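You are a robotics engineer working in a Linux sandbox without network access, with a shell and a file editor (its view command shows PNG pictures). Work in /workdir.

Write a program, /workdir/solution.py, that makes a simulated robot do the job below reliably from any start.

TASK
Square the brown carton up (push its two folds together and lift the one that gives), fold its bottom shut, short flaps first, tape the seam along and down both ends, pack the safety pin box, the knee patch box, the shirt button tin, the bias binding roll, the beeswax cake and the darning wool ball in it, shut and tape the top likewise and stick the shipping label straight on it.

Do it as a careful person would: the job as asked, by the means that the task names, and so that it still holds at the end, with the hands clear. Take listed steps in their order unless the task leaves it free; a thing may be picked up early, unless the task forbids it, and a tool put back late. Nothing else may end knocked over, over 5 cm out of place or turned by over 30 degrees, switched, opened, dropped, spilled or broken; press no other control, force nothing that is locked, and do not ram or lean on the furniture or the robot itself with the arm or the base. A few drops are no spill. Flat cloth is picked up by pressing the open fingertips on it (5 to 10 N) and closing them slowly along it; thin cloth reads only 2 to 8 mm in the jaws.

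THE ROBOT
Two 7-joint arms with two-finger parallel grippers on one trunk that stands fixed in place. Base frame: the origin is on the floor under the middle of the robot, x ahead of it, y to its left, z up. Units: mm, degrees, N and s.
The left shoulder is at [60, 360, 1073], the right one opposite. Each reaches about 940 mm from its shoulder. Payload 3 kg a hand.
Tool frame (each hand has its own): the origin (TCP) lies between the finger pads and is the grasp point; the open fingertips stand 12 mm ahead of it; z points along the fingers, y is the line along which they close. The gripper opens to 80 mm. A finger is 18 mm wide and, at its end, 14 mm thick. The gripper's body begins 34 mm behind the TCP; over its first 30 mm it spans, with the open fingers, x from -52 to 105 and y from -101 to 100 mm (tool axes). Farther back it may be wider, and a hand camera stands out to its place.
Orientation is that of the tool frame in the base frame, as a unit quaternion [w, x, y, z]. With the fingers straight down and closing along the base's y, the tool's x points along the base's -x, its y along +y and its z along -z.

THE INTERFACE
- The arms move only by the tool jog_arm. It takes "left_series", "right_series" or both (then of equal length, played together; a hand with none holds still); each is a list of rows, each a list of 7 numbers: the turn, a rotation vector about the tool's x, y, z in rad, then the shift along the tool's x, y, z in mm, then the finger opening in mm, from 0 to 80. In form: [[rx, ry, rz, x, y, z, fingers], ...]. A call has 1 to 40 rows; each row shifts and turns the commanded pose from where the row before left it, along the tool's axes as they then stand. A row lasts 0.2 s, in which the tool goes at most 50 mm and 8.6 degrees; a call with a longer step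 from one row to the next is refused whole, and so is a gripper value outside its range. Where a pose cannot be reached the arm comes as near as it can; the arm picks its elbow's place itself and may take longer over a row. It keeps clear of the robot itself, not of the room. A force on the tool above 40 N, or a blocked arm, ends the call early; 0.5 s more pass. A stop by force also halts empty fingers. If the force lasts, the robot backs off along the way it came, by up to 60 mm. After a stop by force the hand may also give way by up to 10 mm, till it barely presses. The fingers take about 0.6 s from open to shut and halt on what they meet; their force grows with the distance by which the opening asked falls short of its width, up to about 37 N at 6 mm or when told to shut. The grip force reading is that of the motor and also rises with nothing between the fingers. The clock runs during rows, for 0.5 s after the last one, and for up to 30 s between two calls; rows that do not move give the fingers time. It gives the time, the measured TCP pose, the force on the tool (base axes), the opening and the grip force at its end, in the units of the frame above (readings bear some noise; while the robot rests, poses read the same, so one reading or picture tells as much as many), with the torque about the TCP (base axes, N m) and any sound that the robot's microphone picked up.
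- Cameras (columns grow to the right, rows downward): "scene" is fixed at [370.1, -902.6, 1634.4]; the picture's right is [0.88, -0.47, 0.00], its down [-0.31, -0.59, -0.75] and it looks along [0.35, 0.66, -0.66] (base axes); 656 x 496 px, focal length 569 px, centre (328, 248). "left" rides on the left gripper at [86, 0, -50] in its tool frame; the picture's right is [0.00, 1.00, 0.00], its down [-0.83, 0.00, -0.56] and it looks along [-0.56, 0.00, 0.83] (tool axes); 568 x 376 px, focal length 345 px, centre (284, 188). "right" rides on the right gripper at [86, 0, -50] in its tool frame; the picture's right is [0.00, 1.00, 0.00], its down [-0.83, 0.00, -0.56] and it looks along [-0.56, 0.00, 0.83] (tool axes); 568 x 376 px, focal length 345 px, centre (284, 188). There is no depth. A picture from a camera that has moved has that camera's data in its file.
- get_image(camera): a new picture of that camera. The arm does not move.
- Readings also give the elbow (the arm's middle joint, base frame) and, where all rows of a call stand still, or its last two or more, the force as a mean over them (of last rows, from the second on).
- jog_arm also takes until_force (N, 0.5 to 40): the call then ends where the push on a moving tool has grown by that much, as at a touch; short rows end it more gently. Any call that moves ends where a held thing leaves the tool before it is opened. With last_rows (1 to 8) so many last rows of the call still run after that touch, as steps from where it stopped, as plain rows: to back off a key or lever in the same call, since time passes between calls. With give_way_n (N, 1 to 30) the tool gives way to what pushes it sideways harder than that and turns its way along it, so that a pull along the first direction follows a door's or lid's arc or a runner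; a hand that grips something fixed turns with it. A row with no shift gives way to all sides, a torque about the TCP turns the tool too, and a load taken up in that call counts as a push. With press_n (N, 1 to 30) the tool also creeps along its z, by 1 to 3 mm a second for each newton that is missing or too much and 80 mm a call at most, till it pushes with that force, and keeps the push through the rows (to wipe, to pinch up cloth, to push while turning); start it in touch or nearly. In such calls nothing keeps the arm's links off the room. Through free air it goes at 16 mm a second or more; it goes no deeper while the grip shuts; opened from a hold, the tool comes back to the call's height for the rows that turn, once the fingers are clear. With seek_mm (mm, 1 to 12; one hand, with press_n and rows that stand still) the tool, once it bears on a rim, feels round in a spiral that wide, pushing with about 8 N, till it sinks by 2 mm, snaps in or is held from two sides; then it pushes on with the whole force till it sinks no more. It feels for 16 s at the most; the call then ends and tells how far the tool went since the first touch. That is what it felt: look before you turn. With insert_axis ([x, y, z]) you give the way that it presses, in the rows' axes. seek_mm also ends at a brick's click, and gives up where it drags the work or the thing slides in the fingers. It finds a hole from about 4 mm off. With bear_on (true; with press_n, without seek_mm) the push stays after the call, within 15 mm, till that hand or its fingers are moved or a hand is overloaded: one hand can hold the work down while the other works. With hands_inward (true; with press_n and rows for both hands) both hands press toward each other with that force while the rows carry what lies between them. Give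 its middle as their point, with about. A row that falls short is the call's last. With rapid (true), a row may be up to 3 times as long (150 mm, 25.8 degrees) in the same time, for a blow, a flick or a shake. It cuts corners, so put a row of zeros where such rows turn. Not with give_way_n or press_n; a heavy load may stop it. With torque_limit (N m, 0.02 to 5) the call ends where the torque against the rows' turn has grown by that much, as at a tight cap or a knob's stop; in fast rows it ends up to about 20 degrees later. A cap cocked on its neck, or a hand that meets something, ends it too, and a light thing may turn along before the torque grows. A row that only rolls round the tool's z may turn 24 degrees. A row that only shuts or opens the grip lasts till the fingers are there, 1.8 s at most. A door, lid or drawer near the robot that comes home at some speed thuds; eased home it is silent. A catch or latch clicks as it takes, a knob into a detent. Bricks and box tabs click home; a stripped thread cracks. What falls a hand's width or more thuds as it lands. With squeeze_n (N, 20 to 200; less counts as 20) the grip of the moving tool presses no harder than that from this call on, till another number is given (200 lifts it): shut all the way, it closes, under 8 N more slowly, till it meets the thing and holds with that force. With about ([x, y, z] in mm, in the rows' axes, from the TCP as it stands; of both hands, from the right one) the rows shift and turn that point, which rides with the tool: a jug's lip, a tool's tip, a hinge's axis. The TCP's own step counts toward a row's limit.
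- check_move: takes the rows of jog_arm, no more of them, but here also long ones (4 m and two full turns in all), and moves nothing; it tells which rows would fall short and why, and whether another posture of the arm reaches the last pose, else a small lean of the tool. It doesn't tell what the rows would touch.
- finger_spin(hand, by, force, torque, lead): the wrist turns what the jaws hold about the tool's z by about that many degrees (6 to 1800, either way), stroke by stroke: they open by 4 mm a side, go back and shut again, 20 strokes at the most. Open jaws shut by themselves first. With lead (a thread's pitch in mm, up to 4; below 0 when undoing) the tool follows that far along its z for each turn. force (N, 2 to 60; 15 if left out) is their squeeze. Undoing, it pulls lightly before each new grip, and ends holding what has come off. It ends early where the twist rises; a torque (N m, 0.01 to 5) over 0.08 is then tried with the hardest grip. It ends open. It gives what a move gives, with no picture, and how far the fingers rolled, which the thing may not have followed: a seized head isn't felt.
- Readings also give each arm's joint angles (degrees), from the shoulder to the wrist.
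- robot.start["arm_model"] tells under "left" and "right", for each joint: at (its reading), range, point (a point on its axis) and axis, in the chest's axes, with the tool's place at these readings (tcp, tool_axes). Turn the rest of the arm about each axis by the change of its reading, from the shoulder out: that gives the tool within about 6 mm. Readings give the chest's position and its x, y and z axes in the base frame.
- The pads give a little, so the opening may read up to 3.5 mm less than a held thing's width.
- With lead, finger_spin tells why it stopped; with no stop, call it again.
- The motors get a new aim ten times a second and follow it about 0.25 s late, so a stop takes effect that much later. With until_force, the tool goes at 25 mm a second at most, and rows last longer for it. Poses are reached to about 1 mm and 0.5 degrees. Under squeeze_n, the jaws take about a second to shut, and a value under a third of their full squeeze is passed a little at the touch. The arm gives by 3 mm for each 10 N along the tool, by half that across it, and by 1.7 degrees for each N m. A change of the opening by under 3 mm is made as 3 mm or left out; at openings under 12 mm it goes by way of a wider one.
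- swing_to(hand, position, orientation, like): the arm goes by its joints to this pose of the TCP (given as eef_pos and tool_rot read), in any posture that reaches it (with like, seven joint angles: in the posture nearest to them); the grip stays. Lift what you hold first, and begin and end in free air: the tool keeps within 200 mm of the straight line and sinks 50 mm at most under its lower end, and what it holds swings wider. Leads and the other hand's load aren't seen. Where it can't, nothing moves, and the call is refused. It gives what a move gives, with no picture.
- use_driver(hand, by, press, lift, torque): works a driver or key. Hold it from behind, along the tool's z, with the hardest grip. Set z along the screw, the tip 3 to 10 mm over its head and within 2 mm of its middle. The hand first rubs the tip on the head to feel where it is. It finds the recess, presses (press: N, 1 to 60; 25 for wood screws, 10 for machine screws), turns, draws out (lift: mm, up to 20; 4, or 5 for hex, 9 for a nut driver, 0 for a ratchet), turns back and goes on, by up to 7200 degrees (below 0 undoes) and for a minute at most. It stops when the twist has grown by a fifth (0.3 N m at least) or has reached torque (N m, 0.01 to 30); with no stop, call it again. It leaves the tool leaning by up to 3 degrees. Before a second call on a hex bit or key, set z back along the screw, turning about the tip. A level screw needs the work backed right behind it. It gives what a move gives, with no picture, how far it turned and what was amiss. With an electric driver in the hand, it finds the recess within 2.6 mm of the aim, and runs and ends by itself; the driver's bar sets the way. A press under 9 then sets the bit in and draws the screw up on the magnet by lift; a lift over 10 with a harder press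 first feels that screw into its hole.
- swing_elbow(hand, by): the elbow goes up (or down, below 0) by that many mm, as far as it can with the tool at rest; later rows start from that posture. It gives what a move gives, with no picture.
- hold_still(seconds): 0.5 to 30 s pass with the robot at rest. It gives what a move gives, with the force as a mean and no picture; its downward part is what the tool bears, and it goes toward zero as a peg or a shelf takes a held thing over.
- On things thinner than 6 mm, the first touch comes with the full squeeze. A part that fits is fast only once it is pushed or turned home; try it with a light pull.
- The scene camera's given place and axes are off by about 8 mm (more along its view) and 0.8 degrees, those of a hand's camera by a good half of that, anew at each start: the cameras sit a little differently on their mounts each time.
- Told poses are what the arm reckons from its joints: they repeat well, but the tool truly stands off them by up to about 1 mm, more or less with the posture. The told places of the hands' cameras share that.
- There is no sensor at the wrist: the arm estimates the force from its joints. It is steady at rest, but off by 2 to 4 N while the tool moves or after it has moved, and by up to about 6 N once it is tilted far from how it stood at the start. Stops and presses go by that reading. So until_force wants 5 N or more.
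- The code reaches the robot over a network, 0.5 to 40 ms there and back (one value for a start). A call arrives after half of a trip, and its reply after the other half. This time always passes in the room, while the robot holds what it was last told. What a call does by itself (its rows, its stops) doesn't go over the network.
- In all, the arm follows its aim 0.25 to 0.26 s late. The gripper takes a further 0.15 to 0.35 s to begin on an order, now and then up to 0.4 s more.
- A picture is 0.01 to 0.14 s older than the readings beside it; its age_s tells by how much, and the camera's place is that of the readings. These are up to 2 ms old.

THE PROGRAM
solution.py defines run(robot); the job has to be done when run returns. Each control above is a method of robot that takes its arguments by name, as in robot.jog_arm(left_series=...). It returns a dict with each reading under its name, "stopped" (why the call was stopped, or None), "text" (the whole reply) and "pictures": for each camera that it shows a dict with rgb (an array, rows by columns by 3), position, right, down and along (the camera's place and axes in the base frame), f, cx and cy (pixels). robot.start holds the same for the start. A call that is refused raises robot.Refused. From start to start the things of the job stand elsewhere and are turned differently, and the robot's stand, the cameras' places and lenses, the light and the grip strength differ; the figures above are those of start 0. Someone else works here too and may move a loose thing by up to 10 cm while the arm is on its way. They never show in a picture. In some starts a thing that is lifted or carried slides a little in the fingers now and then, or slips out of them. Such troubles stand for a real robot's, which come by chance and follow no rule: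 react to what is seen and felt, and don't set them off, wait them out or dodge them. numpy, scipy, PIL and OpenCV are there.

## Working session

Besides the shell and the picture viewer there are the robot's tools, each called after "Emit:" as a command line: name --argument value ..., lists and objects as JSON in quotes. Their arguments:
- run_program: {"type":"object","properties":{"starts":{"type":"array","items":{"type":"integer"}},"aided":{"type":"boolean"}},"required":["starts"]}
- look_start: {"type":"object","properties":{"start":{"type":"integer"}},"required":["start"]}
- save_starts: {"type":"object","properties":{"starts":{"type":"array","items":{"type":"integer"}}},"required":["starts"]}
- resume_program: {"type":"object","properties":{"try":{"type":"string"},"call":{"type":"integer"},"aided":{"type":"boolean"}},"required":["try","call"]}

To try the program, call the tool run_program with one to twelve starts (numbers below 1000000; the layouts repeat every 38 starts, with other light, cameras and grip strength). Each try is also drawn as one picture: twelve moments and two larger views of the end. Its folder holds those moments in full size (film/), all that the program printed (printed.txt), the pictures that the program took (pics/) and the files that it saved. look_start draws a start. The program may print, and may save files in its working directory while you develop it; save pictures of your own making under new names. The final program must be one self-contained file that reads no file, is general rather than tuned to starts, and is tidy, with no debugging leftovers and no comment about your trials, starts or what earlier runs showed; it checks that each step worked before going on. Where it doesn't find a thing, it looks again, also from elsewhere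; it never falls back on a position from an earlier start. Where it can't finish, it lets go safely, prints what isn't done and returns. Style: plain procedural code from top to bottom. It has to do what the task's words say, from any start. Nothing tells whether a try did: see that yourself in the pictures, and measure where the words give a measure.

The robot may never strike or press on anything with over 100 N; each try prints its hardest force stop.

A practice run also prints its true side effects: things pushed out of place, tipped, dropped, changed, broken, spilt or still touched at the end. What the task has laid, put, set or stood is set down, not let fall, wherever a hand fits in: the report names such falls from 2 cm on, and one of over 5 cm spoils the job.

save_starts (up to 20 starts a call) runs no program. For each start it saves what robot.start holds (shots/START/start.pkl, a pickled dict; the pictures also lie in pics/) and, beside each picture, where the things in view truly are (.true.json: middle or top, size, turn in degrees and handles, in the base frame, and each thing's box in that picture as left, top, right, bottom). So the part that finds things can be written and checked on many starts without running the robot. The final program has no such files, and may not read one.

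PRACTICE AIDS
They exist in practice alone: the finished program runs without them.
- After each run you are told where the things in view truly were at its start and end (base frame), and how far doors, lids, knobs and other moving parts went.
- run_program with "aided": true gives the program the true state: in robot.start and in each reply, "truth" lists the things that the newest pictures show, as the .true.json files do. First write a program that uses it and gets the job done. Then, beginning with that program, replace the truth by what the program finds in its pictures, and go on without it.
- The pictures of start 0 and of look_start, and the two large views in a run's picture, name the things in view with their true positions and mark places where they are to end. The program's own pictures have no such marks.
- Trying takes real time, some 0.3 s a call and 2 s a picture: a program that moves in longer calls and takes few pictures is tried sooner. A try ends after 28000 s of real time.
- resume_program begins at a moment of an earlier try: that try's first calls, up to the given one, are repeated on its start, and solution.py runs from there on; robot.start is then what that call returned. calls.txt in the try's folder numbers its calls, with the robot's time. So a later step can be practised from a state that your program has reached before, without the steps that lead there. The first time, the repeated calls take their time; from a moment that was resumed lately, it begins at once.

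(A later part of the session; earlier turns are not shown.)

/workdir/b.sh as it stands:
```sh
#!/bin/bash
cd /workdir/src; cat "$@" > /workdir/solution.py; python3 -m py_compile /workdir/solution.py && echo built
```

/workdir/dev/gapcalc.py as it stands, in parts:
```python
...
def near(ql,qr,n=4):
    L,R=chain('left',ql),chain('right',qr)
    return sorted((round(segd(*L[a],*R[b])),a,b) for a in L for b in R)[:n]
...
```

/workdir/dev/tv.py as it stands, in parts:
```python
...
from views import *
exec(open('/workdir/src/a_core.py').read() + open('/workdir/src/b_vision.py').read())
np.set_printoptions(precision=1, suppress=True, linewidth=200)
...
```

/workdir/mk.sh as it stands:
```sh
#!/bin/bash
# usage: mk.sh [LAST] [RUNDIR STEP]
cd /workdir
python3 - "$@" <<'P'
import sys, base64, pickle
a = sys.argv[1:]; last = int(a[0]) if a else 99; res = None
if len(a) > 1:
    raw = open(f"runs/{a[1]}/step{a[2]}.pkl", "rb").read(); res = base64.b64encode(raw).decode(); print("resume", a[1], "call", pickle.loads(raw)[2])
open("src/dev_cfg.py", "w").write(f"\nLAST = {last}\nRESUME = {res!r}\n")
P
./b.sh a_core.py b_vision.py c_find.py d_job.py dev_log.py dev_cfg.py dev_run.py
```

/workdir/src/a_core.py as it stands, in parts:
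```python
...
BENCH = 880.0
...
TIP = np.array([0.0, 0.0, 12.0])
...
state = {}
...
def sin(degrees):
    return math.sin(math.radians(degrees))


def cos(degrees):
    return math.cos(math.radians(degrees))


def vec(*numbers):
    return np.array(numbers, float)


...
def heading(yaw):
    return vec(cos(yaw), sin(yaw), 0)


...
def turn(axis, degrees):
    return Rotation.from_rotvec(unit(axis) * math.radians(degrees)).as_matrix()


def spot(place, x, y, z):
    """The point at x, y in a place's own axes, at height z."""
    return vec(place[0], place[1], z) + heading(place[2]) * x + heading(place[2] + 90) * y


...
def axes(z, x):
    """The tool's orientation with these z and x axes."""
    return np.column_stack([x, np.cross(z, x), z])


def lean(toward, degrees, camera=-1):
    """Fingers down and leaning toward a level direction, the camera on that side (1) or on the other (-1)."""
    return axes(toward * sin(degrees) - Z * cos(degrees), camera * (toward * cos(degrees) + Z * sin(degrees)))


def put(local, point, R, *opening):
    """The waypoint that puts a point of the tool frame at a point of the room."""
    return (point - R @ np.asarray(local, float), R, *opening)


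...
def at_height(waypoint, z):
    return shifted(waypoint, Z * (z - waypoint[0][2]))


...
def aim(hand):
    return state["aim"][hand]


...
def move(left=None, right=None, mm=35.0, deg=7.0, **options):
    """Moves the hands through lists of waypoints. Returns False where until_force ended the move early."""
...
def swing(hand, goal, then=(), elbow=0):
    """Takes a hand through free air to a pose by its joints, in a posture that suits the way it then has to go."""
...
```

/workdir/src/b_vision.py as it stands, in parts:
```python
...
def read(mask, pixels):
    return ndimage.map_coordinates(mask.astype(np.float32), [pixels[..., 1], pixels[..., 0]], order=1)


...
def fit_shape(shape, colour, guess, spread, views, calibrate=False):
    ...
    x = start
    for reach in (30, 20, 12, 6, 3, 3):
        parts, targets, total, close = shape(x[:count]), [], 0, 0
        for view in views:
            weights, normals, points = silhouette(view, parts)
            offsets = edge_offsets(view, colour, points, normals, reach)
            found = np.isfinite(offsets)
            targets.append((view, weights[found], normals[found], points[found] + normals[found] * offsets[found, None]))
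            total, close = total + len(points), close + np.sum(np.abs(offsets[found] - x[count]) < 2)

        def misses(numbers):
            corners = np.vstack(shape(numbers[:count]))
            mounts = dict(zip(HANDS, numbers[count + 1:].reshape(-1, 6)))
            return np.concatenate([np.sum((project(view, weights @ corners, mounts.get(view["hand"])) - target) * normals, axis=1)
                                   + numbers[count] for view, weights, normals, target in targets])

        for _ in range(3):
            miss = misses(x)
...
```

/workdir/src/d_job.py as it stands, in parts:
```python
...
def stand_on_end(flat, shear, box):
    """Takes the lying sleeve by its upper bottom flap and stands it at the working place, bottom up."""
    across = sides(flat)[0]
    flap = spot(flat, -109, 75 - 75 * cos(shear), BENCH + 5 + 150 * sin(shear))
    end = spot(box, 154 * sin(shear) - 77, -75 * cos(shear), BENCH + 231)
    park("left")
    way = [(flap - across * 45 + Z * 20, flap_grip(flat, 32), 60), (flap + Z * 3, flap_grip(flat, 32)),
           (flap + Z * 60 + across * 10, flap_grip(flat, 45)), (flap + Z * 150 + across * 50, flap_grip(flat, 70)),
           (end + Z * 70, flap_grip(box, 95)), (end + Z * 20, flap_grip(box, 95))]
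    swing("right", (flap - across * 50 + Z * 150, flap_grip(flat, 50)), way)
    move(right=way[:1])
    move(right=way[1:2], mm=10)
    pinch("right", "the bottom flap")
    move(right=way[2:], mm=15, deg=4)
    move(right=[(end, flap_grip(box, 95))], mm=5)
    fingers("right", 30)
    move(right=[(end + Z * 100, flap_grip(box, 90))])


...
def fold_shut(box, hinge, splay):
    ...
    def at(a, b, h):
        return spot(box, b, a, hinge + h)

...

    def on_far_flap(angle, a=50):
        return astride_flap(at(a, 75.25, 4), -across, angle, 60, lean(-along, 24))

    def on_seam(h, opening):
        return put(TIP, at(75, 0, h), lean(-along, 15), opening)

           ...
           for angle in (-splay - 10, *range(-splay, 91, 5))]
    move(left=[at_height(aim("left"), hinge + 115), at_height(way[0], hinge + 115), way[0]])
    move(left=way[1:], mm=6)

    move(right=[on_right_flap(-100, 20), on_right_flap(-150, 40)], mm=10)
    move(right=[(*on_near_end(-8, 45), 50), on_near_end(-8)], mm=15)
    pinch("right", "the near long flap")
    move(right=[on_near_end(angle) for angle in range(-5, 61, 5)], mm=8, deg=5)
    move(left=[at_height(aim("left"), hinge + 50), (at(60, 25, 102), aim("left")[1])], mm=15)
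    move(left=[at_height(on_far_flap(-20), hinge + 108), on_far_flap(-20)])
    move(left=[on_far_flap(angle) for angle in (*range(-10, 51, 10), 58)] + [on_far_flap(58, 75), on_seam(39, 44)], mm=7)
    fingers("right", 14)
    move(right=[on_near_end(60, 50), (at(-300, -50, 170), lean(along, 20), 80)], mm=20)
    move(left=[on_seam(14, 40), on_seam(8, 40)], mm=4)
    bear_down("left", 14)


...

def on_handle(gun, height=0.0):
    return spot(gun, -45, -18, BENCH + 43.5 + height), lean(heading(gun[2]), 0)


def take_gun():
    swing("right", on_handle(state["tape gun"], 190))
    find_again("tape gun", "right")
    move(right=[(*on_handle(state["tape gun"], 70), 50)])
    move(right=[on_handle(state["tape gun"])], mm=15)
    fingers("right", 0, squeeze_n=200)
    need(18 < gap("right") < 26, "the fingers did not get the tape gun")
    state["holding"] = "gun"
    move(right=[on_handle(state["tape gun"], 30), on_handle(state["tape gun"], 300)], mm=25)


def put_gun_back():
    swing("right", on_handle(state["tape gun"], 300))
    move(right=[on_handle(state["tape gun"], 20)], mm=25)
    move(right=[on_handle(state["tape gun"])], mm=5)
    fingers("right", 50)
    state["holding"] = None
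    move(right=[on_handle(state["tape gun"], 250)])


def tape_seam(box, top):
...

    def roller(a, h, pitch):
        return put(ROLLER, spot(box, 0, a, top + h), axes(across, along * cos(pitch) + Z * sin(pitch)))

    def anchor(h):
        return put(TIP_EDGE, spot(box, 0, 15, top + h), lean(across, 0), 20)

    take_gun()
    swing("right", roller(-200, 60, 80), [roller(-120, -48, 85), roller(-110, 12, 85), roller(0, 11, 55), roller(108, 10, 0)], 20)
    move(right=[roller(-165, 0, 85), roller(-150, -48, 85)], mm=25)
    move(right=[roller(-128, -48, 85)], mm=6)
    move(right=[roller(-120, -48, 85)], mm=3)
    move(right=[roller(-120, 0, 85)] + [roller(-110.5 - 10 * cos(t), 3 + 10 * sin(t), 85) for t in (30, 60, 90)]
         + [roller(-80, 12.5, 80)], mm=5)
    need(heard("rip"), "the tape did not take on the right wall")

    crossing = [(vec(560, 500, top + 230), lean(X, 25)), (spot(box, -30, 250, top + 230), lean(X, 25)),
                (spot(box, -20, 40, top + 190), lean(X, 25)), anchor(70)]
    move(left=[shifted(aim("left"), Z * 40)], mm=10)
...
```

View /tmp/m.png

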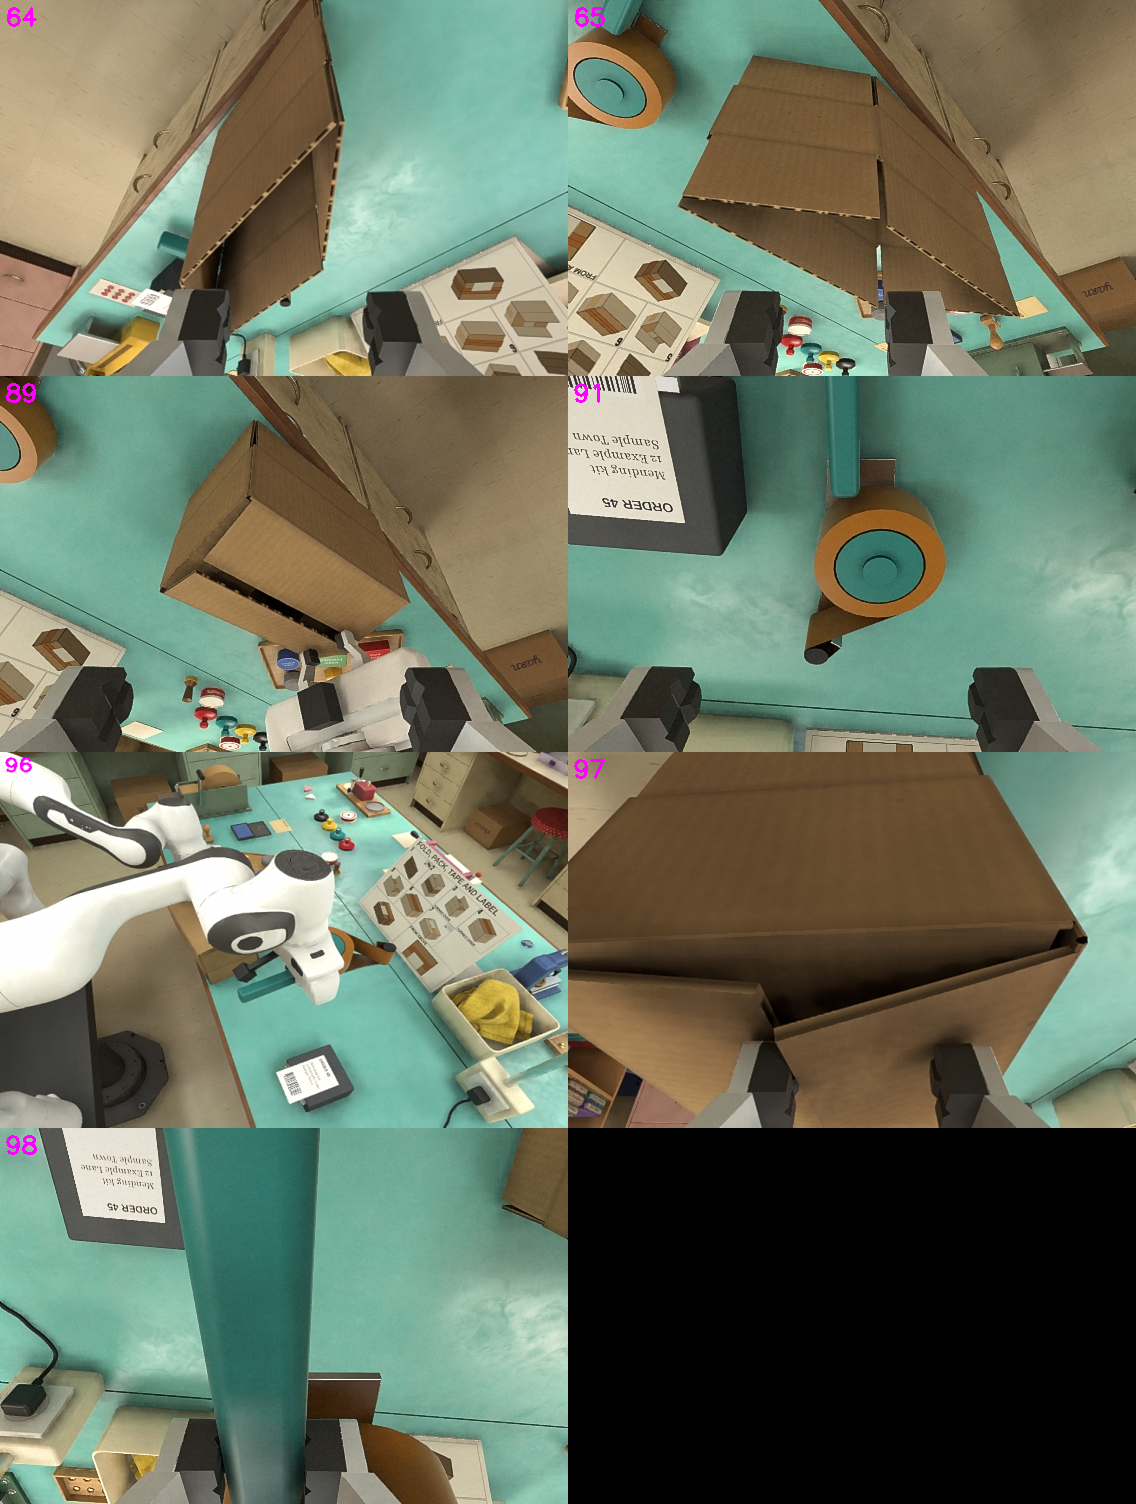

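```bash
cd /workdir; tail -22 runs/052_start8/log.txt | cut -c1-250; echo; grep -v "^\[" runs/054_start8/log.txt | cut -c1-250 | tail -20; grep "^\[" runs/054_start8/log.txt | cut -c1-200 | tail -20
```

```text
   carton : [717.0, 26.0, 928.0] yaw -89.0 tilt 90 BTFk=90 FTF=90 RTF=90 RW=89 
[246]  t=554 |l 642,99,988.0 e=2.9/0.3 F=0.7,1.6,5.5 g=40.0 |r 629,-112,1130.7 e=2.7/1.6 F=1.7,-2.9,-7.2 g=22.0
   carton pressed: [717.0, 26.0, 928.0] yaw -89.0 tilt 90 BTFk=90 FTF=90 RTF=90 RW=89 
   gun  [('teal tape gun', {'centre': [652.0, -135.0, 1075.0], 'yaw': -34.0, 'tilt': 100})]
[248]  t=555 |l 642,99,988.0 e=2.9/0.3 F=0.6,1.4,5.6 g=40.0 |r 628,-111,1150.2 e=2.1/1.5 F=1.5,-3.1,-7.1 g=22.0
   carton : [717.0, 26.0, 928.0] yaw -89.0 tilt 90 BTFk=90 FTF=90 RTF=90 RW=89 
[249]  t=557 |l 642,99,988.0 e=2.9/0.4 F=0.8,1.4,5.2 g=40.0 |r 628,-111,1178.5 e=1.9/1.1 F=1.8,-2.1,-6.1 g=22.0
   carton edge: [717.0, 26.0, 928.0] yaw -89.0 tilt 90 BTFk=90 FTF=90 RTF=90 RW=89 
[250]  t=561 |l 642,99,988.0 e=2.9/0.4 F=0.5,1.2,5.3 g=40.0 |r 628,-52,1191.6 e=1.2/0.2 F=1.0,0.0,-7.0 g=22.0
   carton top: [717.0, 26.0, 928.0] yaw -89.0 tilt 90 BTFk=90 BWk=91 FTF=90 RTF=90 RW=89 
   gun  [('teal tape gun', {'centre': [651.0, -79.0, 1137.0], 'yaw': -45.0, 'tilt': 100})]
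[252]  t=562 |l 640,100,1025.3 e=0.6/0.4 F=-1.2,2.0,0.3 g=40.5 |r 629,-52,1191.9 e=1.4/0.3 F=1.5,0.5,-2.8 g=22.0
   carton left off: [718.0, 25.0, 927.0] yaw -89.0 tilt 90 BTFk=57 BWk=91 FTF=88 RTF=90 RW=89 
[253]  t=570 |l 619,560,1148.9 e=1.8/0.6 F=1.6,2.3,-0.5 g=40.2 |r 629,-52,1191.8 e=1.3/0.3 F=0.8,0.8,-2.7 g=22.0
   carton left away: [718.0, 25.0, 927.0] yaw -90.0 tilt 90 BTFk=30 BWk=91 FTF=88 RTF=90 RW=89 
   elbows [188.9, 486.1, 1345.0] [121.1, -325.0, 1392.0] [-59.0, 20.4, 33.8, 86.7, 24.6, 94.4, 63.3] [61.8, -2.5, -26.7, 124.5, -127.8, 46.9, -52.8]
[254]  t=573 |l 619,560,1149.3 e=1.6/0.6 F=1.6,1.9,0.5 g=40.2 |r 628,98,1176.6 e=1.1/0.2 F=2.2,0.1,-0.3 g=22.0
   carton : [718.0, 25.0, 927.0] yaw -90.0 tilt 90 BTFk=30 BWk=91 FTF=90 RTF=90 RW=89 
[255]  t=577 |l 619,560,1149.3 e=1.6/0.6 F=1.7,1.9,0.6 g=40.2 |r 628,257,1140.3 e=1.2/0.3 F=1.0,-0.6,-2.9 g=22.0
   carton end: [718.0, 25.0, 927.0] yaw -90.0 tilt 90 BTFk=30 BWk=91 FTF=90 LBF=90 LTF=90 RTF=90 
   gun  [('teal tape gun', {'centre': [651.0, 202.0, 1116.0], 'yaw': -77.0, 'tilt': 97})]
   elbows [188.0, 489.1, 1343.8] [185.1, -123.1, 1260.0] [-61.0, 20.9, 36.2, 86.7, 23.7, 94.1, 63.8] [67.4, 41.0, -17.1, 73.9, -96.4, 53.6, -110.8]

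31.9
   carton abort: [716.0, 26.0, 928.0] yaw -89.0 tilt 90 BTFk=88 BWk=91 FTF=87 LBF=90 LTF=90 LW=89 RBF=90 RTF=90 RW=89 
[237]  t=535 |l 641,100,987.9 e=2.6/0.3 F=0.3,1.5,6.5 g=39.8 |r 690,-364,1002.7 e=1.0/0.2 F=0.0,-0.6,0.0 g=50.2
[238]  t=537 |l 641,100,987.9 e=2.6/0.3 F=-0.5,1.5,6.9 g=39.8 |r 690,-364,922.4 e=1.4/0.2 F=-0.1,-0.5,-2.2 g=50.2
[239]  t=538 |l 641,100,987.9 e=2.6/0.3 F=-0.3,1.9,6.4 g=39.8 |r 690,-364,922.4 e=1.3/0.2 F=-1.1,0.5,-1.5 g=22.0
[241]  t=540 |l 641,100,990.0 e=4.6/0.4 F=0.3,2.8,5.7 g=40.0 |r 692,-365,921.5 e=197.7/53.5 F=0.2,2.3,1.5 g=22.0 <stopped in row 3 (right hand): the force on the tool passed its limit at 61 N (the rea
```

```bash
cd /workdir; tail -22 runs/051_start8/log.txt | cut -c1-250; echo; for r in 055 056 057 058 059 060; do echo == $r; grep -A1 "^\[" runs/${r}_start8/log.txt | cut -c1-220 | tail -14; done | head -100
```

```text
[229]  t=513 |l 685,24,1087.6 e=1.1/0.5 F=-0.7,1.2,-0.1 g=79.8 |r 614,-75,1003.9 e=1.5/0.3 F=2.6,0.6,0.6 g=3.5
   carton left out: [719.0, 22.0, 927.0] yaw -91.0 tilt 89 BBFk=90 BTFk=59 BWk=91 FTF=-10 LTF=87 RBF=90 RTF=88 RW=89 
[230]  t=516 |l 706,31,1042.7 e=0.7/0.6 F=-0.3,1.4,0.2 g=79.8 |r 614,-75,1004.0 e=1.4/0.4 F=3.3,1.2,0.4 g=3.5
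   elbows [315.0, 369.8, 1276.9] [286.1, -343.0, 1308.0] [-17.6, 41.9, 55.1, 84.8, -18.1, 59.4, -54.8] [1.1, 29.3, 8.6, 105.2, 73.8, 86.5, -73.1]
[231]  t=519 |l 672,37,1046.0 e=1.1/0.5 F=3.1,1.2,-1.1 g=80.0 |r 614,-75,1003.8 e=1.5/0.3 F=1.8,0.6,0.5 g=3.5
   carton far long: [719.0, 23.0, 927.0] yaw -90.0 tilt 89 BBFk=90 BTFk=59 BWk=91 FTF=10 LTF=87 RBF=90 RTF=88 RW=89 
[232]  t=520 |l 644,37,1036.4 e=1.1/0.5 F=2.4,1.2,0.5 g=80.0 |r 614,-74,1003.9 e=1.3/0.5 F=2.2,1.1,0.3 g=3.5
   carton far long: [718.0, 24.0, 927.0] yaw -90.0 tilt 89 BTFk=59 BWk=91 FTF=38 LTF=87 LW=89 RBF=90 RTF=88 RW=89 
[233]  t=522 |l 642,36,1025.0 e=0.8/0.5 F=0.0,1.8,1.9 g=44.0 |r 614,-74,1004.0 e=1.1/0.4 F=1.9,1.3,0.5 g=3.5
   carton : [717.0, 25.0, 927.0] yaw -90.0 tilt 89 BTFk=59 BWk=91 FTF=58 LTF=88 LW=89 RBF=90 RTF=88 RW=89 
[235]  t=527 |l 643,37,1024.9 e=0.9/0.6 F=-0.2,1.4,3.1 g=44.5 |r 592,-278,1120.6 e=1.0/0.2 F=1.0,-0.4,-2.6 g=80.0
   carton right off: [717.0, 25.0, 927.0] yaw -90.0 tilt 90 BBFk=90 BTFk=58 BWk=91 FBF=90 FTF=56 LTF=88 LW=89 RTF=88 
[236]  t=529 |l 643,37,1004.4 e=3.8/0.6 F=0.1,3.3,8.8 g=43.5 |r 592,-277,1120.3 e=1.2/0.3 F=1.1,-0.4,-2.4 g=80.0
   carton : [717.0, 25.0, 927.0] yaw -90.0 tilt 90 BBFk=90 BTFk=76 BWk=91 FBF=90 FTF=74 LTF=89 LW=89 RTF=89 
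[237]  t=531 |l 642,100,1003.7 e=3.4/0.4 F=-0.2,-1.8,6.2 g=44.0 |r 592,-277,1120.3 e=1.3/0.3 F=1.1,-0.3,-2.3 g=80.0
   carton : [717.0, 88.0, 927.0] yaw -90.0 tilt 90 BTFk=76 BWk=91 FBF=90 FTF=75 LTF=89 LW=89 RTF=89 
[238]  t=533 |l 643,97,992.0 e=3.7/0.4 F=-0.9,2.7,8.1 g=39.5 |r 592,-277,1120.4 e=1.1/0.3 F=1.7,-0.1,-1.8 g=80.0
   carton : [717.0, 88.0, 927.0] yaw -90.0 tilt 90 BBFk=90 BTFk=86 BWk=91 FBF=90 FTF=85 LTF=89 RTF=90 

== 055
[256]  t=562 |l 642,100,987.8 e=2.6/0.4 F=0.5,2.2,6.2 g=40.0 |r 628,-112,1163.2 e=2.1/1.3 F=1.4,-4.0,-5.6 g=22.0 <heard: rip>
   carton edge: [716.0, 26.0, 927.0] yaw -89.0 tilt 90 BTFk=90 BWk=91 FTF=90 LTF=90 LW=89 RBF=90 RTF=90 RW=89 
[257]  t=566 |l 641,100,987.6 e=2.3/0.4 F=0.1,2.4,6.4 g=40.0 |r 628,-53,1178.2 e=1.7/0.2 F=2.3,1.3,0.9 g=22.0 <heard: rip, rip>
   carton top: [716.0, 26.0, 928.0] yaw -89.0 tilt 90 BTFk=90 BWk=91 FTF=90 LTF=90 LW=89 RBF=90 RTF=90 RW=89 
--
[259]  t=567 |l 641,100,1024.9 e=0.6/0.4 F=-0.2,1.4,-1.0 g=40.2 |r 627,-54,1178.2 e=1.5/0.3 F=2.3,1.1,0.1 g=22.0
   carton left off: [716.0, 26.0, 928.0] yaw -89.0 tilt 90 BTFk=90 BWk=91 FTF=90 LTF=90 LW=89 RBF=90 RTF=90 RW=89 
[260]  t=575 |l 619,560,1148.5 e=1.9/0.5 F=1.2,1.9,-0.1 g=40.2 |r 628,-53,1178.1 e=1.5/0.3 F=1.8,-0.2,0.1 g=22.0
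   carton left away: [716.0, 26.0, 928.0] yaw -89.0 tilt 90 BTFk=90 BWk=91 FTF=90 LTF=90 LW=89 RBF=90 RTF=90 RW=89 
--
[261]  t=578 |l 618,560,1149.4 e=1.9/0.4 F=1.3,2.2,0.0 g=40.2 |r 626,90,1166.0 e=2.2/0.4 F=0.8,0.2,0.4 g=22.0 <heard: rip, rip>
   carton : [716.0, 26.0, 928.0] yaw -89.0 tilt 90 BTFk=90 BWk=91 FTF=90 LTF=90 LW=89 RBF=90 RTF=90 RW=89 
[262]  t=582 |l 618,560,1149.3 e=1.8/0.4 F=1.7,2.6,0.3 g=40.2 |r 625,247,1131.3 e=2.1/0.5 F=1.9,0.9,-1.4 g=22.0 <heard: rip, rip, rip>
   carton end: [716.0, 26.0, 928.0] yaw -89.0 tilt 90 BTFk=90 BWk=91 FTF=90 LTF=90 LW=89 RTF=90 
== 056
[250]  t=558 |l 641,99,987.9 e=2.7/0.3 F=0.6,0.8,6.4 g=40.0 |r 628,-122,1116.1 e=1.2/0.3 F=1.5,-0.1,-7.9 g=22.0
[251]  t=559 |l 641,99,987.9 e=2.7/0.3 F=0.2,1.4,6.7 g=40.0 |r 629,-119,1115.7 e=2.1/0.3 F=2.4,-0.9,-8.1 g=22.0
[252]  t=559 |l 641,99,987.9 e=2.7/0.3 F=0.6,1.0,6.4 g=40.0 |r 628,-118,1115.7 e=2.0/0.6 F=2.1,-1.7,-6.8 g=22.0
[253]  t=560 |l 641,99,987.9 e=2.7/0.3 F=0.6,1.6,6.1 g=40.0 |r 629,-116,1116.2 e=2.2/1.2 F=1.3,-3.4,-7.6 g=22.0
[254]  t=561 |l 641,99,987.9 e=2.7/0.3 F=0.5,1.3,6.4 g=40.0 |r 628,-114,1115.7 e=2.6/1.4 F=1.5,-3.9,-7.9 g=22.0 <heard: rip>
[255]  t=562 |l 642,100,987.9 e=2.7/0.3 F=0.5,1.8,6.3 g=40.0 |r 629,-113,1116.0 e=3.1/1.6 F=1.6,-4.3,-7.8 g=22.0
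[256]  t=562 |l 642,100,987.9 e=2.6/0.3 F=0.4,2.0,6.7 g=40.0 |r 628,-113,1118.1 e=2.6/1.6 F=1.5,-4.0,-7.7 g=22.0
[257]  t=563 |l 642,100,987.9 e=2.6/0.4 F=0.3,1.9,6.4 g=40.0 |r 628,-112,1120.9 e=2.5/1.6 F=1.7,-3.3,-7.8 g=22.0 <heard: snap, rip>
[258]  t=564 |l 642,100,987.9 e=2.6/0.4 F=0.1,2.5,6.8 g=40.0 |r 629,-113,1124.1 e=2.9/1.4 F=1.8,-3.7,-7.8 g=22.0
[259]  t=564 |l 642,100,987.9 e=2.6/0.4 F=0.3,2.1,6.4 g=40.0 |r 628,-113,1127.2 e=2.6/1.4 F=1.3,-4.4,-8.0 g=22.0 <heard: rip>
[260]  t=565 |l 642,100,987.9 e=2.6/0.4 F=0.5,2.1,6.0 g=40.0 |r 629,-113,1129.9 e=2.9/1.4 F=1.3,-3.9,-7.3 g=22.0
[261]  t=566 |l 642,100,987.9 e=2.6/0.4 F=0.4,2.2,6.3 g=40.0 |r 629,-112,1133.4 e=2.2/1.6 F=1.8,-3.8,-6.9 g=22.0
[262]  t=567 |l 642,100,987.9 e=2.6/0.4 F=0.5,2.3,6.2 g=40.0 |r 628,-112,1135.8 e=2.3/1.5 F=0.6,-3.5,-7.3 g=22.0
[263]  t=568 |l 642,100,987.9 e=2.6/0.4 F=0.2,2.4,6.3 g=40.0 |r 628,-112,1146.3 e=2.5/1.4 F=1.9,-4.7,-6.9 g=22.0 <heard: rip>
== 057
[250]  t=560 |l 641,99,987.9 e=2.7/0.3 F=0.7,0.9,5.9 g=40.0 |r 629,-185,1098.6 e=2.1/0.2 F=0.4,-0.5,-7.8 g=22.0
[251]  t=561 |l 641,99,987.9 e=2.7/0.3 F=0.5,1.4,6.2 g=40.0 |r 629,-183,1099.2 e=1.9/0.4 F=0.8,-1.2,-7.8 g=22.0
[252]  t=562 |l 641,99,987.9 e=2.7/0.3 F=0.8,1.3,5.8 g=40.0 |r 630,-181,1099.0 e=2.5/0.8 F=1.0,-3.6,-7.4 g=22.0 <heard: rip>
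[253]  t=562 |l 642,99,987.9 e=2.7/0.3 F=0.0,2.5,6.4 g=40.0 |r 630,-180,1099.3 e=3.0/1.2 F=1.7,-4.1,-7.3 g=22.0
[254]  t=563 |l 642,100,987.9 e=2.7/0.3 F=0.4,2.0,6.2 g=40.0 |r 629,-179,1099.6 e=3.4/1.3 F=1.6,-5.1,-7.2 g=22.0
[255]  t=564 |l 642,100,987.9 e=2.6/0.4 F=0.3,2.2,6.4 g=40.0 |r 630,-177,1099.3 e=3.6/1.3 F=2.5,-4.9,-7.8 g=22.0
[256]  t=564 |l 642,100,987.9 e=2.6/0.4 F=0.5,2.4,6.1 g=40.0 |r 630,-177,1101.2 e=3.9/1.3 F=1.5,-4.9,-7.1 g=22.0
[257]  t=565 |l 642,100,987.9 e=2.6/0.4 F=0.2,2.4,6.2 g=40.0 |r 630,-177,1104.7 e=3.6/1.3 F=1.6,-4.4,-8.2 g=22.0 <heard: snap, rip>
[258]  t=566 |l 642,100,987.9 e=2.6/0.4 F=0.1,2.4,6.5 g=40.0 |r 630,-176,1107.4 e=3.2/1.3 F=1.7,-4.0,-7.3 g=22.2
[259]  t=567 |l 642,100,987.9 e=2.6/0.4 F=0.9,2.2,5.4 g=40.0 |r 629,-177,1110.4 e=3.3/1.2 F=1.2,-4.0,-7.2 g=22.2
[260]  t=568 |l 642,100,987.8 e=2.6/0.4 F=0.0,2.9,6.4 g=40.0 |r 630,-176,1113.0 e=3.2/1.3 F=1.6,-4.3,-7.5 g=22.2 <heard: rip>
[261]  t=568 |l 642,100,987.8 e=2.6/0.4 F=0.1,2.5,6.1 g=40.0 |r 630,-176,1116.1 e=3.4/1.3 F=1.4,-4.7,-7.2 g=22.2
[262]  t=569 |l 642,100,987.8 e=2.6/0.4 F=0.2,2.3,6.2 g=40.0 |r 629,-176,1119.0 e=3.2/1.0 F=1.1,-4.2,-8.0 g=22.2
[263]  t=570 |l 642,100,987.8 e=2.6/0.4 F=0.2,2.8,6.3 g=40.0 |r 629,-176,1129.2 e=2.9/1.2 F=1.2,-4.8,-6.5 g=22.2
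== 058
[267]  t=602 |l 640,15,987.3 e=1.3/0.7 F=-1.0,0.1,0.6 g=40.5 |r 622,296,1098.2 e=2.2/0.3 F=1.6,0.5,-6.2 g=22.0
   carton : [716.0, 26.0, 927.0] yaw -89.0 tilt 90 BTFk=90 BWk=91 FTF=90 LTF=90 LW=89 RW=89 
[268]  t=602 |l 640,15,987.3 e=1.3/0.7 F=-1.0,-0.1,0.9 g=40.5 |r 623,294,1095.9 e=3.0/0.3 F=2.0,2.0,-6.3 g=22.0 <heard: rip>
[269]  t=603 |l 640,15,987.3 e=1.3/0.7 F=-1.1,-0.2,1.0 g=40.5 |r 622,293,1096.5 e=1.8/0.5 F=2.6,4.1,-5.4 g=22.0
[270]  t=604 |l 640,14,987.4 e=1.4/0.7 F=-0.9,-0.9,1.4 g=40.2 |r 621,291,1096.5 e=2.0/0.8 F=1.8,4.3,-6.1 g=22.0
[271]  t=607 |l 640,15,987.3 e=1.4/0.7 F=-1.2,-0.4,1.5 g=40.2 |r 622,291,1046.5 e=2.3/0.7 F=1.7,2.0,-6.0 g=22.0
   carton down: [717.0, 24.0, 927.0] yaw -89.0 tilt 90 BTFk=90 BWk=91 FTF=90 LTF=90 LW=89 RTF=90 RW=89 
--
[273]  t=608 |l 640,15,987.3 e=1.4/0.7 F=-0.9,-0.3,1.0 g=40.2 |r 622,277,1060.9 e=2.2/0.4 F=1.4,5.0,-6.6 g=22.0
[274]  t=609 |l 640,15,987.4 e=1.4/0.7 F=-1.1,0.4,0.8 g=40.2 |r 622,262,1074.3 e=1.8/0.4 F=1.7,0.7,-7.5 g=22.0
[275]  t=610 |l 640,14,987.5 e=1.7/0.6 F=-1.7,-2.8,1.7 g=40.2 |r 623,247,1085.7 e=2.1/0.1 F=2.7,5.4,-7.8 g=22.0
[276]  t=611 |l 640,7,987.7 e=7.9/0.5 F=-0.4,-18.6,-7.3 g=40.2 |r 620,235,1095.1 e=6.5/1.2 F=0.2,21.5,0.8 g=22.0 <the right forearm leant on something, up to 28 N>
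[277]  t=612 |l 640,9,988.4 e=6.0/1.1 F=-0.6,-0.7,-0.9 g=40.2 |r 618,237,1093.4 e=98.6/33.4 F=0.7,3.5,-7.2 g=22.0 <the left forearm leant on something, up to 30 N> <stopped in row 2 (right hand): the arm was blocked>
   carton abort: [716.0, 20.0, 927.0] yaw -89.0 tilt 90 BTFk=90 BWk=91 FTF=90 LTF=90 LW=89 RTF=90 RW=89 
== 059
[263]  t=584 |l 618,560,1149.2 e=1.8/0.4 F=1.1,2.5,0.1 g=40.2 |r 624,151,1174.0 e=2.3/1.1 F=1.7,0.5,-6.4 g=22.0
   elbows [188.2, 487.9, 1345.0] [308.2, -306.0, 1278.0] [-60.6, 20.8, 35.8, 86.7, 23.8, 94.1, 63.6] [-5.9, 45.7, 74.7, 102.2, -139.8, 81.6, -84.5]
[264]  t=587 |l 679,382,1004.9 e=75.6/17.3 F=1.5,4.8,-1.3 g=40.2 |r 624,151,1173.5 e=2.5/1.5 F=1.5,0.7,-6.3 g=22.0 <the left wrist leant on something, up to 51 N> <stopped in row 9 (left hand): the arm was blocked>
   carton abort: [716.0, 26.0, 928.0] yaw -89.0 tilt 90 BTFk=90 BWk=91 FTF=90 LTF=90 LW=89 RTF=90 RW=89 
== 060
[264]  t=590 |l 691,306,1045.8 e=0.3/0.2 F=1.5,2.3,0.4 g=40.2 |r 624,151,1174.6 e=1.9/0.7 F=2.1,-0.3,-6.3 g=22.0
[266]  t=592 |l 691,306,1045.9 e=0.4/0.4 F=1.5,2.5,0.2 g=40.2 |r 624,169,1169.0 e=1.7/0.3 F=2.0,0.6,-6.3 g=22.0
   carton : [716.0, 26.0, 927.0] yaw -89.0 tilt 90 BBFk=90 BTFk=90 BWk=91 FBF=90 FTF=90 LTF=90 LW=89 RTF=90 RW=89 
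[268]  t=594 |l 691,306,1045.9 e=0.4/0.4 F=1.0,2.7,0.2 g=40.2 |r 624,182,1151.9 e=1.8/0.1 F=1.5,-0.2,-6.4 g=22.0
   carton : [716.0, 26.0, 927.0] yaw -89.0 tilt 90 BBFk=90 BTFk=90 BWk=91 FBF=90 FTF=90 LTF=90 LW=89 RTF=90 RW=89 
[270]  t=596 |l 691,306,1045.9 e=0.4/0.4 F=1.1,2.7,0.2 g=40.2 |r 623,194,1136.7 e=1.7/0.1 F=1.6,0.3,-5.6 g=22.0
   carton : [716.0, 26.0, 927.0] yaw -89.0 tilt 90 BBFk=90 BTFk=90 BWk=91 FBF=90 FTF=90 LTF=90 LW=89 RTF=90 RW=89 
[272]  t=597 |l 691,306,1045.9 e=0.5/0.4 F=1.3,3.1,0.1 g=40.2 |r 623,202,1121.7 e=1.5/0.1 F=2.6,0.4,-6.4 g=22.0
   carton : [716.0, 26.0, 927.0] yaw -89.0 tilt 90 BBFk=90 BTFk=90 BWk=91 FBF=90 FTF=90 LTF=90 LW=89 RTF=90 RW=89 
[274]  t=598 |l 691,306,1045.9 e=0.5/0.4 F=1.2,3.2,0.1 g=40.2 |r 623,212,1111.4 e=1.6/0.1 F=2.3,1.0,-6.7 g=22.0
   carton : [716.0, 26.0, 927.0] yaw -89.0 tilt 90 BBFk=90 BTFk=90 BWk=91 FBF=90 FTF=90 LTF=90 LW=89 RTF=90 RW=89 
[276]  t=600 |l 691,306,1045.9 e=0.4/0.4 F=1.2,3.1,-0.1 g=40.2 |r 622,228,1106.9 e=1.3/0.1 F=3.7,0.4,-6.7 g=22.0
   carton : [716.0, 26.0, 927.0] yaw -89.0 tilt 90 BTFk=90 BWk=91 FBF=90 FTF=90 LTF=90 LW=89 RTF=90 RW=89 
[278] wait t=602 |l 691,306,1045.9 e=0.4/0.4 F=1.2,3.1,-0.1 g=40.2 |r 623,227,1107.0 e=1.4/0.1 F=3.8,-0.1,-6.6 g=22.0
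```

```bash
cd /workdir; python3 - <<'E'
p='src/d_job.py'; s=open(p).read()
s=s.replace("""    swing("right", roller(-200, 60, 80), [roller(-120, -48, 85), roller(-110, 12, 85), roller(0, 11, 55), roller(108, 10, 0)], 20)
    move(right=[roller(-165, 0, 85), roller(-150, -48, 85)], mm=25)
""","""    move(right=[GUN_CARRIED, roller(-200, 40, 80)], deg=6)
    move(right=[roller(-165, 0, 85), roller(-150, -48, 85)], mm=25)
""")
s=s.replace("""def on_handle(gun""","""GUN_CARRIED = (vec(600, -430, 1250), axes(heading(-45), Z))


def on_handle(gun""")
s=s.replace("""    swing("right", on_handle(state["tape gun"], 300))
    move(right=[on_handle(state["tape gun"], 20)], mm=25)""","""    move(right=[GUN_CARRIED, on_handle(state["tape gun"], 220)], deg=6)
    move(right=[on_handle(state["tape gun"], 20)], mm=25)""")
s=s.replace("""on_handle(state["tape gun"], 30), on_handle(state["tape gun"], 300)]""","""on_handle(state["tape gun"], 30), on_handle(state["tape gun"], 220)]""")
s=s.replace("""(at(60, 25, 102), aim("left")[1])], mm=15)""","""(at(50, 30, 105), turn(across, -15) @ aim("left")[1])], mm=15)""")
s=s.replace("def on_far_flap(angle, a=50):","def on_far_flap(angle, a=0):")
s=s.replace("""    move(left=[on_far_flap(angle) for angle in (*range(-10, 51, 10), 58)] + [on_far_flap(58, 75), on_seam(39, 44)], mm=7)
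""","""    move(left=[on_far_flap(angle) for angle in (*range(-10, 51, 10), 58)] + [on_seam(0, 42, 50)], mm=7)
""")
s=s.replace("""    def on_seam(h, opening):
        return put(TIP, at(75, 0, h), lean(-along, 15), opening)""","""    def on_seam(a, h, opening):
        return put(TIP, at(a, 0, h), lean(-along, 20), opening)""")
s=s.replace("""    move(left=[on_seam(14, 40), on_seam(8, 40)], mm=4)
""","""    move(left=[on_seam(0, 25, 50), on_seam(75, 25, 50), on_seam(75, 12, 36)], mm=6)
""")
s=s.replace("end = spot(box, 154 * sin(shear) - 77, -75 * cos(shear), BENCH + 231)","end = spot(box, 154 * sin(shear) - 66, -75 * cos(shear), BENCH + 231)")
open(p,'w').write(s)
E
export OMP_NUM_THREADS=1; python3 dev/dry.py "[0,1,5,9,8,34]" 12 2>&1 | grep "fold_sh\|tape_s\|gun" | cut -c1-200;python3 dev/dry.py "[8]" -100 tape_seam gun 2>&1 | head -30 | cut -c1-200
```

```text
fold_shut:232@fold_bot    REACH l    -184 [  30.   63.    2.    7.   14.  110. -149.]  1: [34]
fold_shut:232@fold_bot    slack l       2 j4 [  31.   64.    8.    7.    6.  110. -148.]  1: [34]
fold_shut:233@fold_bot    REACH l    -166 [  31.   63.  -10.    7.   26.  110. -142.]  1: [34]
fold_shut:233@fold_bot    slack l       2 j4 [  31.   63.  -10.    7.   26.  110. -142.]  1: [34]
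fold_shut:234@fold_bot    REACH l    -631 [ 38.  70. -72.   7.  90. 105. -58.]  1: [34]
fold_shut:234@fold_bot    slack l       2 j4 [ 35.  70. -71.   7.  90.  99. -60.]  1: [34]
fold_shut:237@fold_bot    REACH l    -779 [ 32.  71. -74.   7.  90. 110. -64.]  1: [34]
fold_shut:237@fold_bot    slack l       2 j4 [ 38.  70. -75.   7.  90. 105. -58.]  1: [34]
tape_seam:368@tape_bot    REACH l    -759 [ 32.  70. -74.   7.  90. 111. -63.]  1: [34]
tape_seam:368@tape_bot    slack l       2 j4 [ 32.  70. -74.   7.  90. 111. -63.]  1: [34]
tape_seam:369@tape_bot    REACH l   -1066 [  9.  56. -72.   7.  90. 135. -81.]  1: [34]
tape_seam:369@tape_bot    slack l       2 j4 [ 30.  66. -74.   7.  90. 116. -65.]  1: [34]
tape_seam:375@tape_bot    arms          1 fore2/fore2  2: [34, 5]
tape_seam:376@tape_bot    arms         -8 fore2/fore2  3: [34, 5, 0]
tape_seam:378@tape_bot    arms         -8 fore1/fore2  3: [34, 5, 0]
tape_seam:379@tape_bot    arms         -9 fore2/fore2  3: [34, 5, 0]
tape_seam:381@tape_bot    arms         -9 fore2/fore2  3: [34, 5, 0]
tape_seam:382@tape_bot    arms         -6 fore2/fore2  2: [34, 5]
tape_seam:383@tape_bot    arms         11 fore2/fore2  1: [34]
tape_seam:375@tape_top    arms         -2 fore2/fore2  3: [34, 5, 1]
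tape_seam:376@tape_top    arms         -9 fore2/fore2  3: [34, 5, 0]
tape_seam:378@tape_top    arms         -9 fore2/fore2  3: [34, 5, 0]
tape_seam:379@tape_top    arms        -12 fore2/fore2  4: [34, 5, 0, 1]
tape_seam:381@tape_top    arms        -12 fore2/fore2  4: [34, 5, 0, 1]
tape_seam:382@tape_top    arms         -9 fore2/fore2  3: [34, 5, 0]
tape_seam:383@tape_top    arms          6 wrist/fore1  2: [34, 5]
   take_gun:328@tape_bot swing r [ 687. -361. 1114.] [ 0. 12. -0. 96.  0. 72. -7.] 0
   take_gun:330@tape_bot r [ 687. -361.  994.] q[  0.  18.  -0. 107.   0.  56.  -7.] e0
   take_gun:331@tape_bot r [ 687. -361.  924.] q[  0.  23.  -0. 109.   0.  47.  -7.] e0
   take_gun:332@tape_bot r [ 687. -361.  924.] q[  0.  23.  -0. 109.   0.  47.  -7.] e0
   take_gun:335@tape_bot r [ 687. -361. 1144.] q[ 0. 12. -0. 92.  0. 76. -7.] e0
   tape_seam:358@tape_bot r [ 620. -209. 1276.] q[  19.  -18.   -4.  127. -150.   22.  -39.] e-2
   tape_seam:359@tape_bot r [ 617. -176. 1188.] q[  23.  -13.   -2.  135. -152.   35.  -29.] e-1
   tape_seam:360@tape_bot r [ 615. -154. 1188.] q[  23.  -12.   -0.  134. -148.   36.  -32.] e-0
   tape_seam:361@tape_bot r [ 615. -146. 1188.] q[  24.  -12.    0.  134. -147.   37.  -33.] e0
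   tape_seam:362@tape_bot r [ 610.  -90. 1249.] q[  24.  -12.    5.  126. -133.   33.  -51.] e1
   tape_seam:368@tape_bot l [ 611.   69. 1107.] q[ 26.   7.  -2. 108.  21.  57. -72.] e0
   tape_seam:369@tape_bot l [ 560.  500. 1278.] q[   5.   -3.  -27.   92.   18.   97. -106.] e-2
   tape_seam:370@tape_bot swing l [ 560.  500. 1278.] [ 26. -27. -35. 118. -13.  60.  -6.] -21
   tape_seam:371@tape_bot r [ 584.  222. 1190.] q[  41.   25.   20.   92. -114.   61. -116.] e-9
   tape_seam:374@tape_bot r [ 579.  281. 1090.] q[  48.   41.   17.   81. -117.   67. -147.] e-11
   tape_seam:375@tape_bot l [ 608.    4. 1080.] q[35. 18. -2. 93.  1. 69. 37.] e1
   tape_seam:376@tape_bot l [ 608.    4. 1061.] q[35. 19. -2. 95.  1. 67. 37.] e1
   tape_seam:378@tape_bot r [ 578.  292. 1082.] q[  49.   43.   17.   79. -117.   67. -145.] e-12
   tape_seam:379@tape_bot r [ 580.  271. 1089.] q[  46.   39.   18.   84. -118.   67. -126.] e-12
   tape_seam:381@tape_bot r [ 580.  274. 1089.] q[  46.   40.   18.   83. -118.   67. -126.] e-12
   tape_seam:382@tape_bot l [ 608.    4. 1080.] q[35. 18. -2. 93.  1. 69. 37.] e1
   tape_seam:383@tape_bot l [ 560.  500. 1278.] q[ 26. -27. -35. 118. -13.  60.  -6.] e-21
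   tape_seam:385@tape_bot r [ 582.  242. 1131.] q[  43.   32.   20.   90. -117.   65. -111.] e-11
   tape_seam:389@tape_bot r [ 580.  267. 1180.] q[  44.   33.   21.   82. -114.   64. -119.] e-12
   tape_seam:390@tape_bot r [ 615. -147. 1303.] q[  19.  -17.    1.  124. -135.   23.  -62.] e1
   put_gun_back:339@tape_bot r [ 687. -361. 1144.] q[ 2. 12. -3. 92.  1. 76. -7.] e1
   put_gun_back:340@tape_bot r [ 687. -361.  944.] q[  2.  22.  -2. 109.   1.  50.  -8.] e1
   put_gun_back:341@tape_bot r [ 687. -361.  924.] q[  2.  23.  -2. 109.   1.  47.  -8.] e1
   put_gun_back:342@tape_bot r [ 687. -361.  924.] q[  2.  23.  -2. 109.   1.  47.  -8.] e1
   put_gun_back:344@tape_bot r [ 687. -361. 1174.] q[ 2. 12. -3. 88.  1. 80. -7.] e1
```

```bash
cd /workdir; python3 - <<'E'
p='src/d_job.py'; s=open(p).read()
s=s.replace("""move(left=[at_height(aim("left"), hinge + 50), (at(50, 30, 105), turn(across, -15) @ aim("left")[1])], mm=15)""",
"""move(left=[(at(50, 30, 105), turn(across, -15) @ aim("left")[1])], mm=15)""")
open(p,'w').write(s)
p='src/b_vision.py'; s=open(p).read()
s=s.replace("""            total, close = total + len(points), close + np.sum(np.abs(offsets[found] - x[count]) < 2)
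""","""            near = np.abs(offsets - x[count]) < 2
            plain = sum(read(view["masks"]["bench"], points + normals * off) for off in (-4, 4)) > 0.5
            total, close = total + np.sum(near | plain | ("brown" not in colour)), close + near.sum()
""")
open(p,'w').write(s)
E
./mk.sh 99 067_start8 1
```

```text
resume 067_start8 call 27
built
```

Emit:
resume_program --try "067_start8" --call 27 --aided true

```text
start 8: the program ran to its end; ended at 235 s after 89 calls; force stops 0; side effects: kit box back bottom is still touched; kit box front bottom is still touched; kit gun is still touched; picture: runs/070_start8/film.png
truly, at the start (base frame, mm): brown carton middle [655.0, 56.0, 882.0], turned -54.0 degrees; safety pin box middle [681.0, 374.0, 896.0], turned -27.0 degrees; brown carton inside top [623.0, 33.0, 958.0], turned -54.0 degrees; knee patch box middle [760.0, 327.0, 898.0], turned -35.0 degrees; shirt button tin middle [839.0, 280.0, 897.0], turned -27.0 degrees; bias binding roll middle [728.0, 453.0, 899.0], turned -35.0 degrees; beeswax cake middle [807.0, 406.0, 896.0], turned -27.0 degrees; darning wool ball middle [886.0, 359.0, 901.0], turned -35.0 degrees; shipping label middle [669.0, -505.0, 955.0], turned -89.0 degrees; brown carton back bottom flap middle [675.0, -115.0, 891.0], turned to 0.0 degrees (shut 90.0, open 0.0); brown carton front bottom flap middle [587.0, 7.0, 882.0], turned to 0.0 degrees (shut 90.0, open 0.0); brown carton left bottom flap middle [570.0, 37.0, 888.0], turned to 0.0 degrees (shut 90.0, open 0.0); brown carton back wall middle [743.0, -65.0, 891.0], turned to 178.0 degrees (shut 90.0, open 0.0); brown carton left wall middle [635.0, 84.0, 888.0], turned to 2.0 degrees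 (shut 90.0, open 0.0); teal tape gun middle [729.0, -338.0, 909.0], turned 7.0 degrees; brown carton back top flap middle [811.0, -16.0, 891.0], turned to 0.0 degrees (shut 90.0, open 0.0)
truly, at the end (base frame, mm): brown carton middle [528.0, 49.0, 1001.0], turned -83.0 degrees; brown carton inside top [604.0, 58.0, 1041.0], turned -83.0 degrees; knee patch box middle [760.0, 327.0, 898.0], turned -35.0 degrees; shirt button tin middle [839.0, 280.0, 897.0], turned -27.0 degrees; beeswax cake middle [807.0, 406.0, 896.0], turned -27.0 degrees; darning wool ball middle [886.0, 359.0, 901.0], turned -35.0 degrees; shipping label middle [669.0, -505.0, 955.0], turned -89.0 degrees; brown carton back bottom flap middle [643.0, 60.0, 1047.0], turned to 90.3 degrees (shut 90.0, open 0.0); brown carton front bottom flap middle [566.0, 54.0, 1047.0], turned to 90.3 degrees (shut 90.0, open 0.0); brown carton left bottom flap middle [594.0, 130.0, 1043.0], turned to 90.0 degrees (shut 90.0, open 0.0); teal tape gun middle [621.0, -85.0, 1206.0], turned -84.0 degrees; brown carton right bottom flap middle [614.0, -16.0, 1043.0], turned to 90.0 degrees (shut 90.0, open 0.0); brown carton back wall middle [681.0, 64.0, 1001.0], turned to 91.4 degrees (shut 90.0, open 0.0); brown carton right wall middle [618.0, -54.0, 1001.0], turned to 88.6 degrees (shut 90.0, open 0.0); brown carton front top flap middle [528.0, 49.0, 918.0], turned to 0.4 degrees (shut 90.0, open 0.0); brown carton right top flap middle [617.0, -54.0, 922.0], turned to 1.1 degrees (shut 90.0, open 0.0)
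truly, parts that move: brown carton back bottom flap turns from 90 (shut) to 0 (open) degrees: 0 at the start, -10.9 to 90.3 on the way, 90.3 at the end; brown carton front bottom flap turns from 90 (shut) to 0 (open) degrees: 0 at the start, -7.3 to 90.3 on the way, 90.3 at the end; brown carton left bottom flap turns from 90 (shut) to 0 (open) degrees: 0 at the start, 0 to 90 on the way, 90 at the end; brown carton back wall turns from 90 (shut) to 0 (open) degrees: 178 at the start, 90.8 to 178 on the way, 91.4 at the end; brown carton left wall turns from 90 (shut) to 0 (open) degrees: 2 at the start, 2 to 89.2 on the way, 88.6 at the end; brown carton back top flap turns from 90 (shut) to 0 (open) degrees: 0 at the start, 0 to 0 on the way, 0 at the end; brown carton left top flap turns from 90 (shut) to 0 (open) degrees: 0 at the start, -1.4 to 0 on the way, -1.4 at the end; brown carton front top flap turns from 90 (shut) to 0 (open) degrees: 0 at the start, 0 to 1.4 on the way, 0.4 at the end
TROUBLE in taping the bottom a pose was out of reach
```

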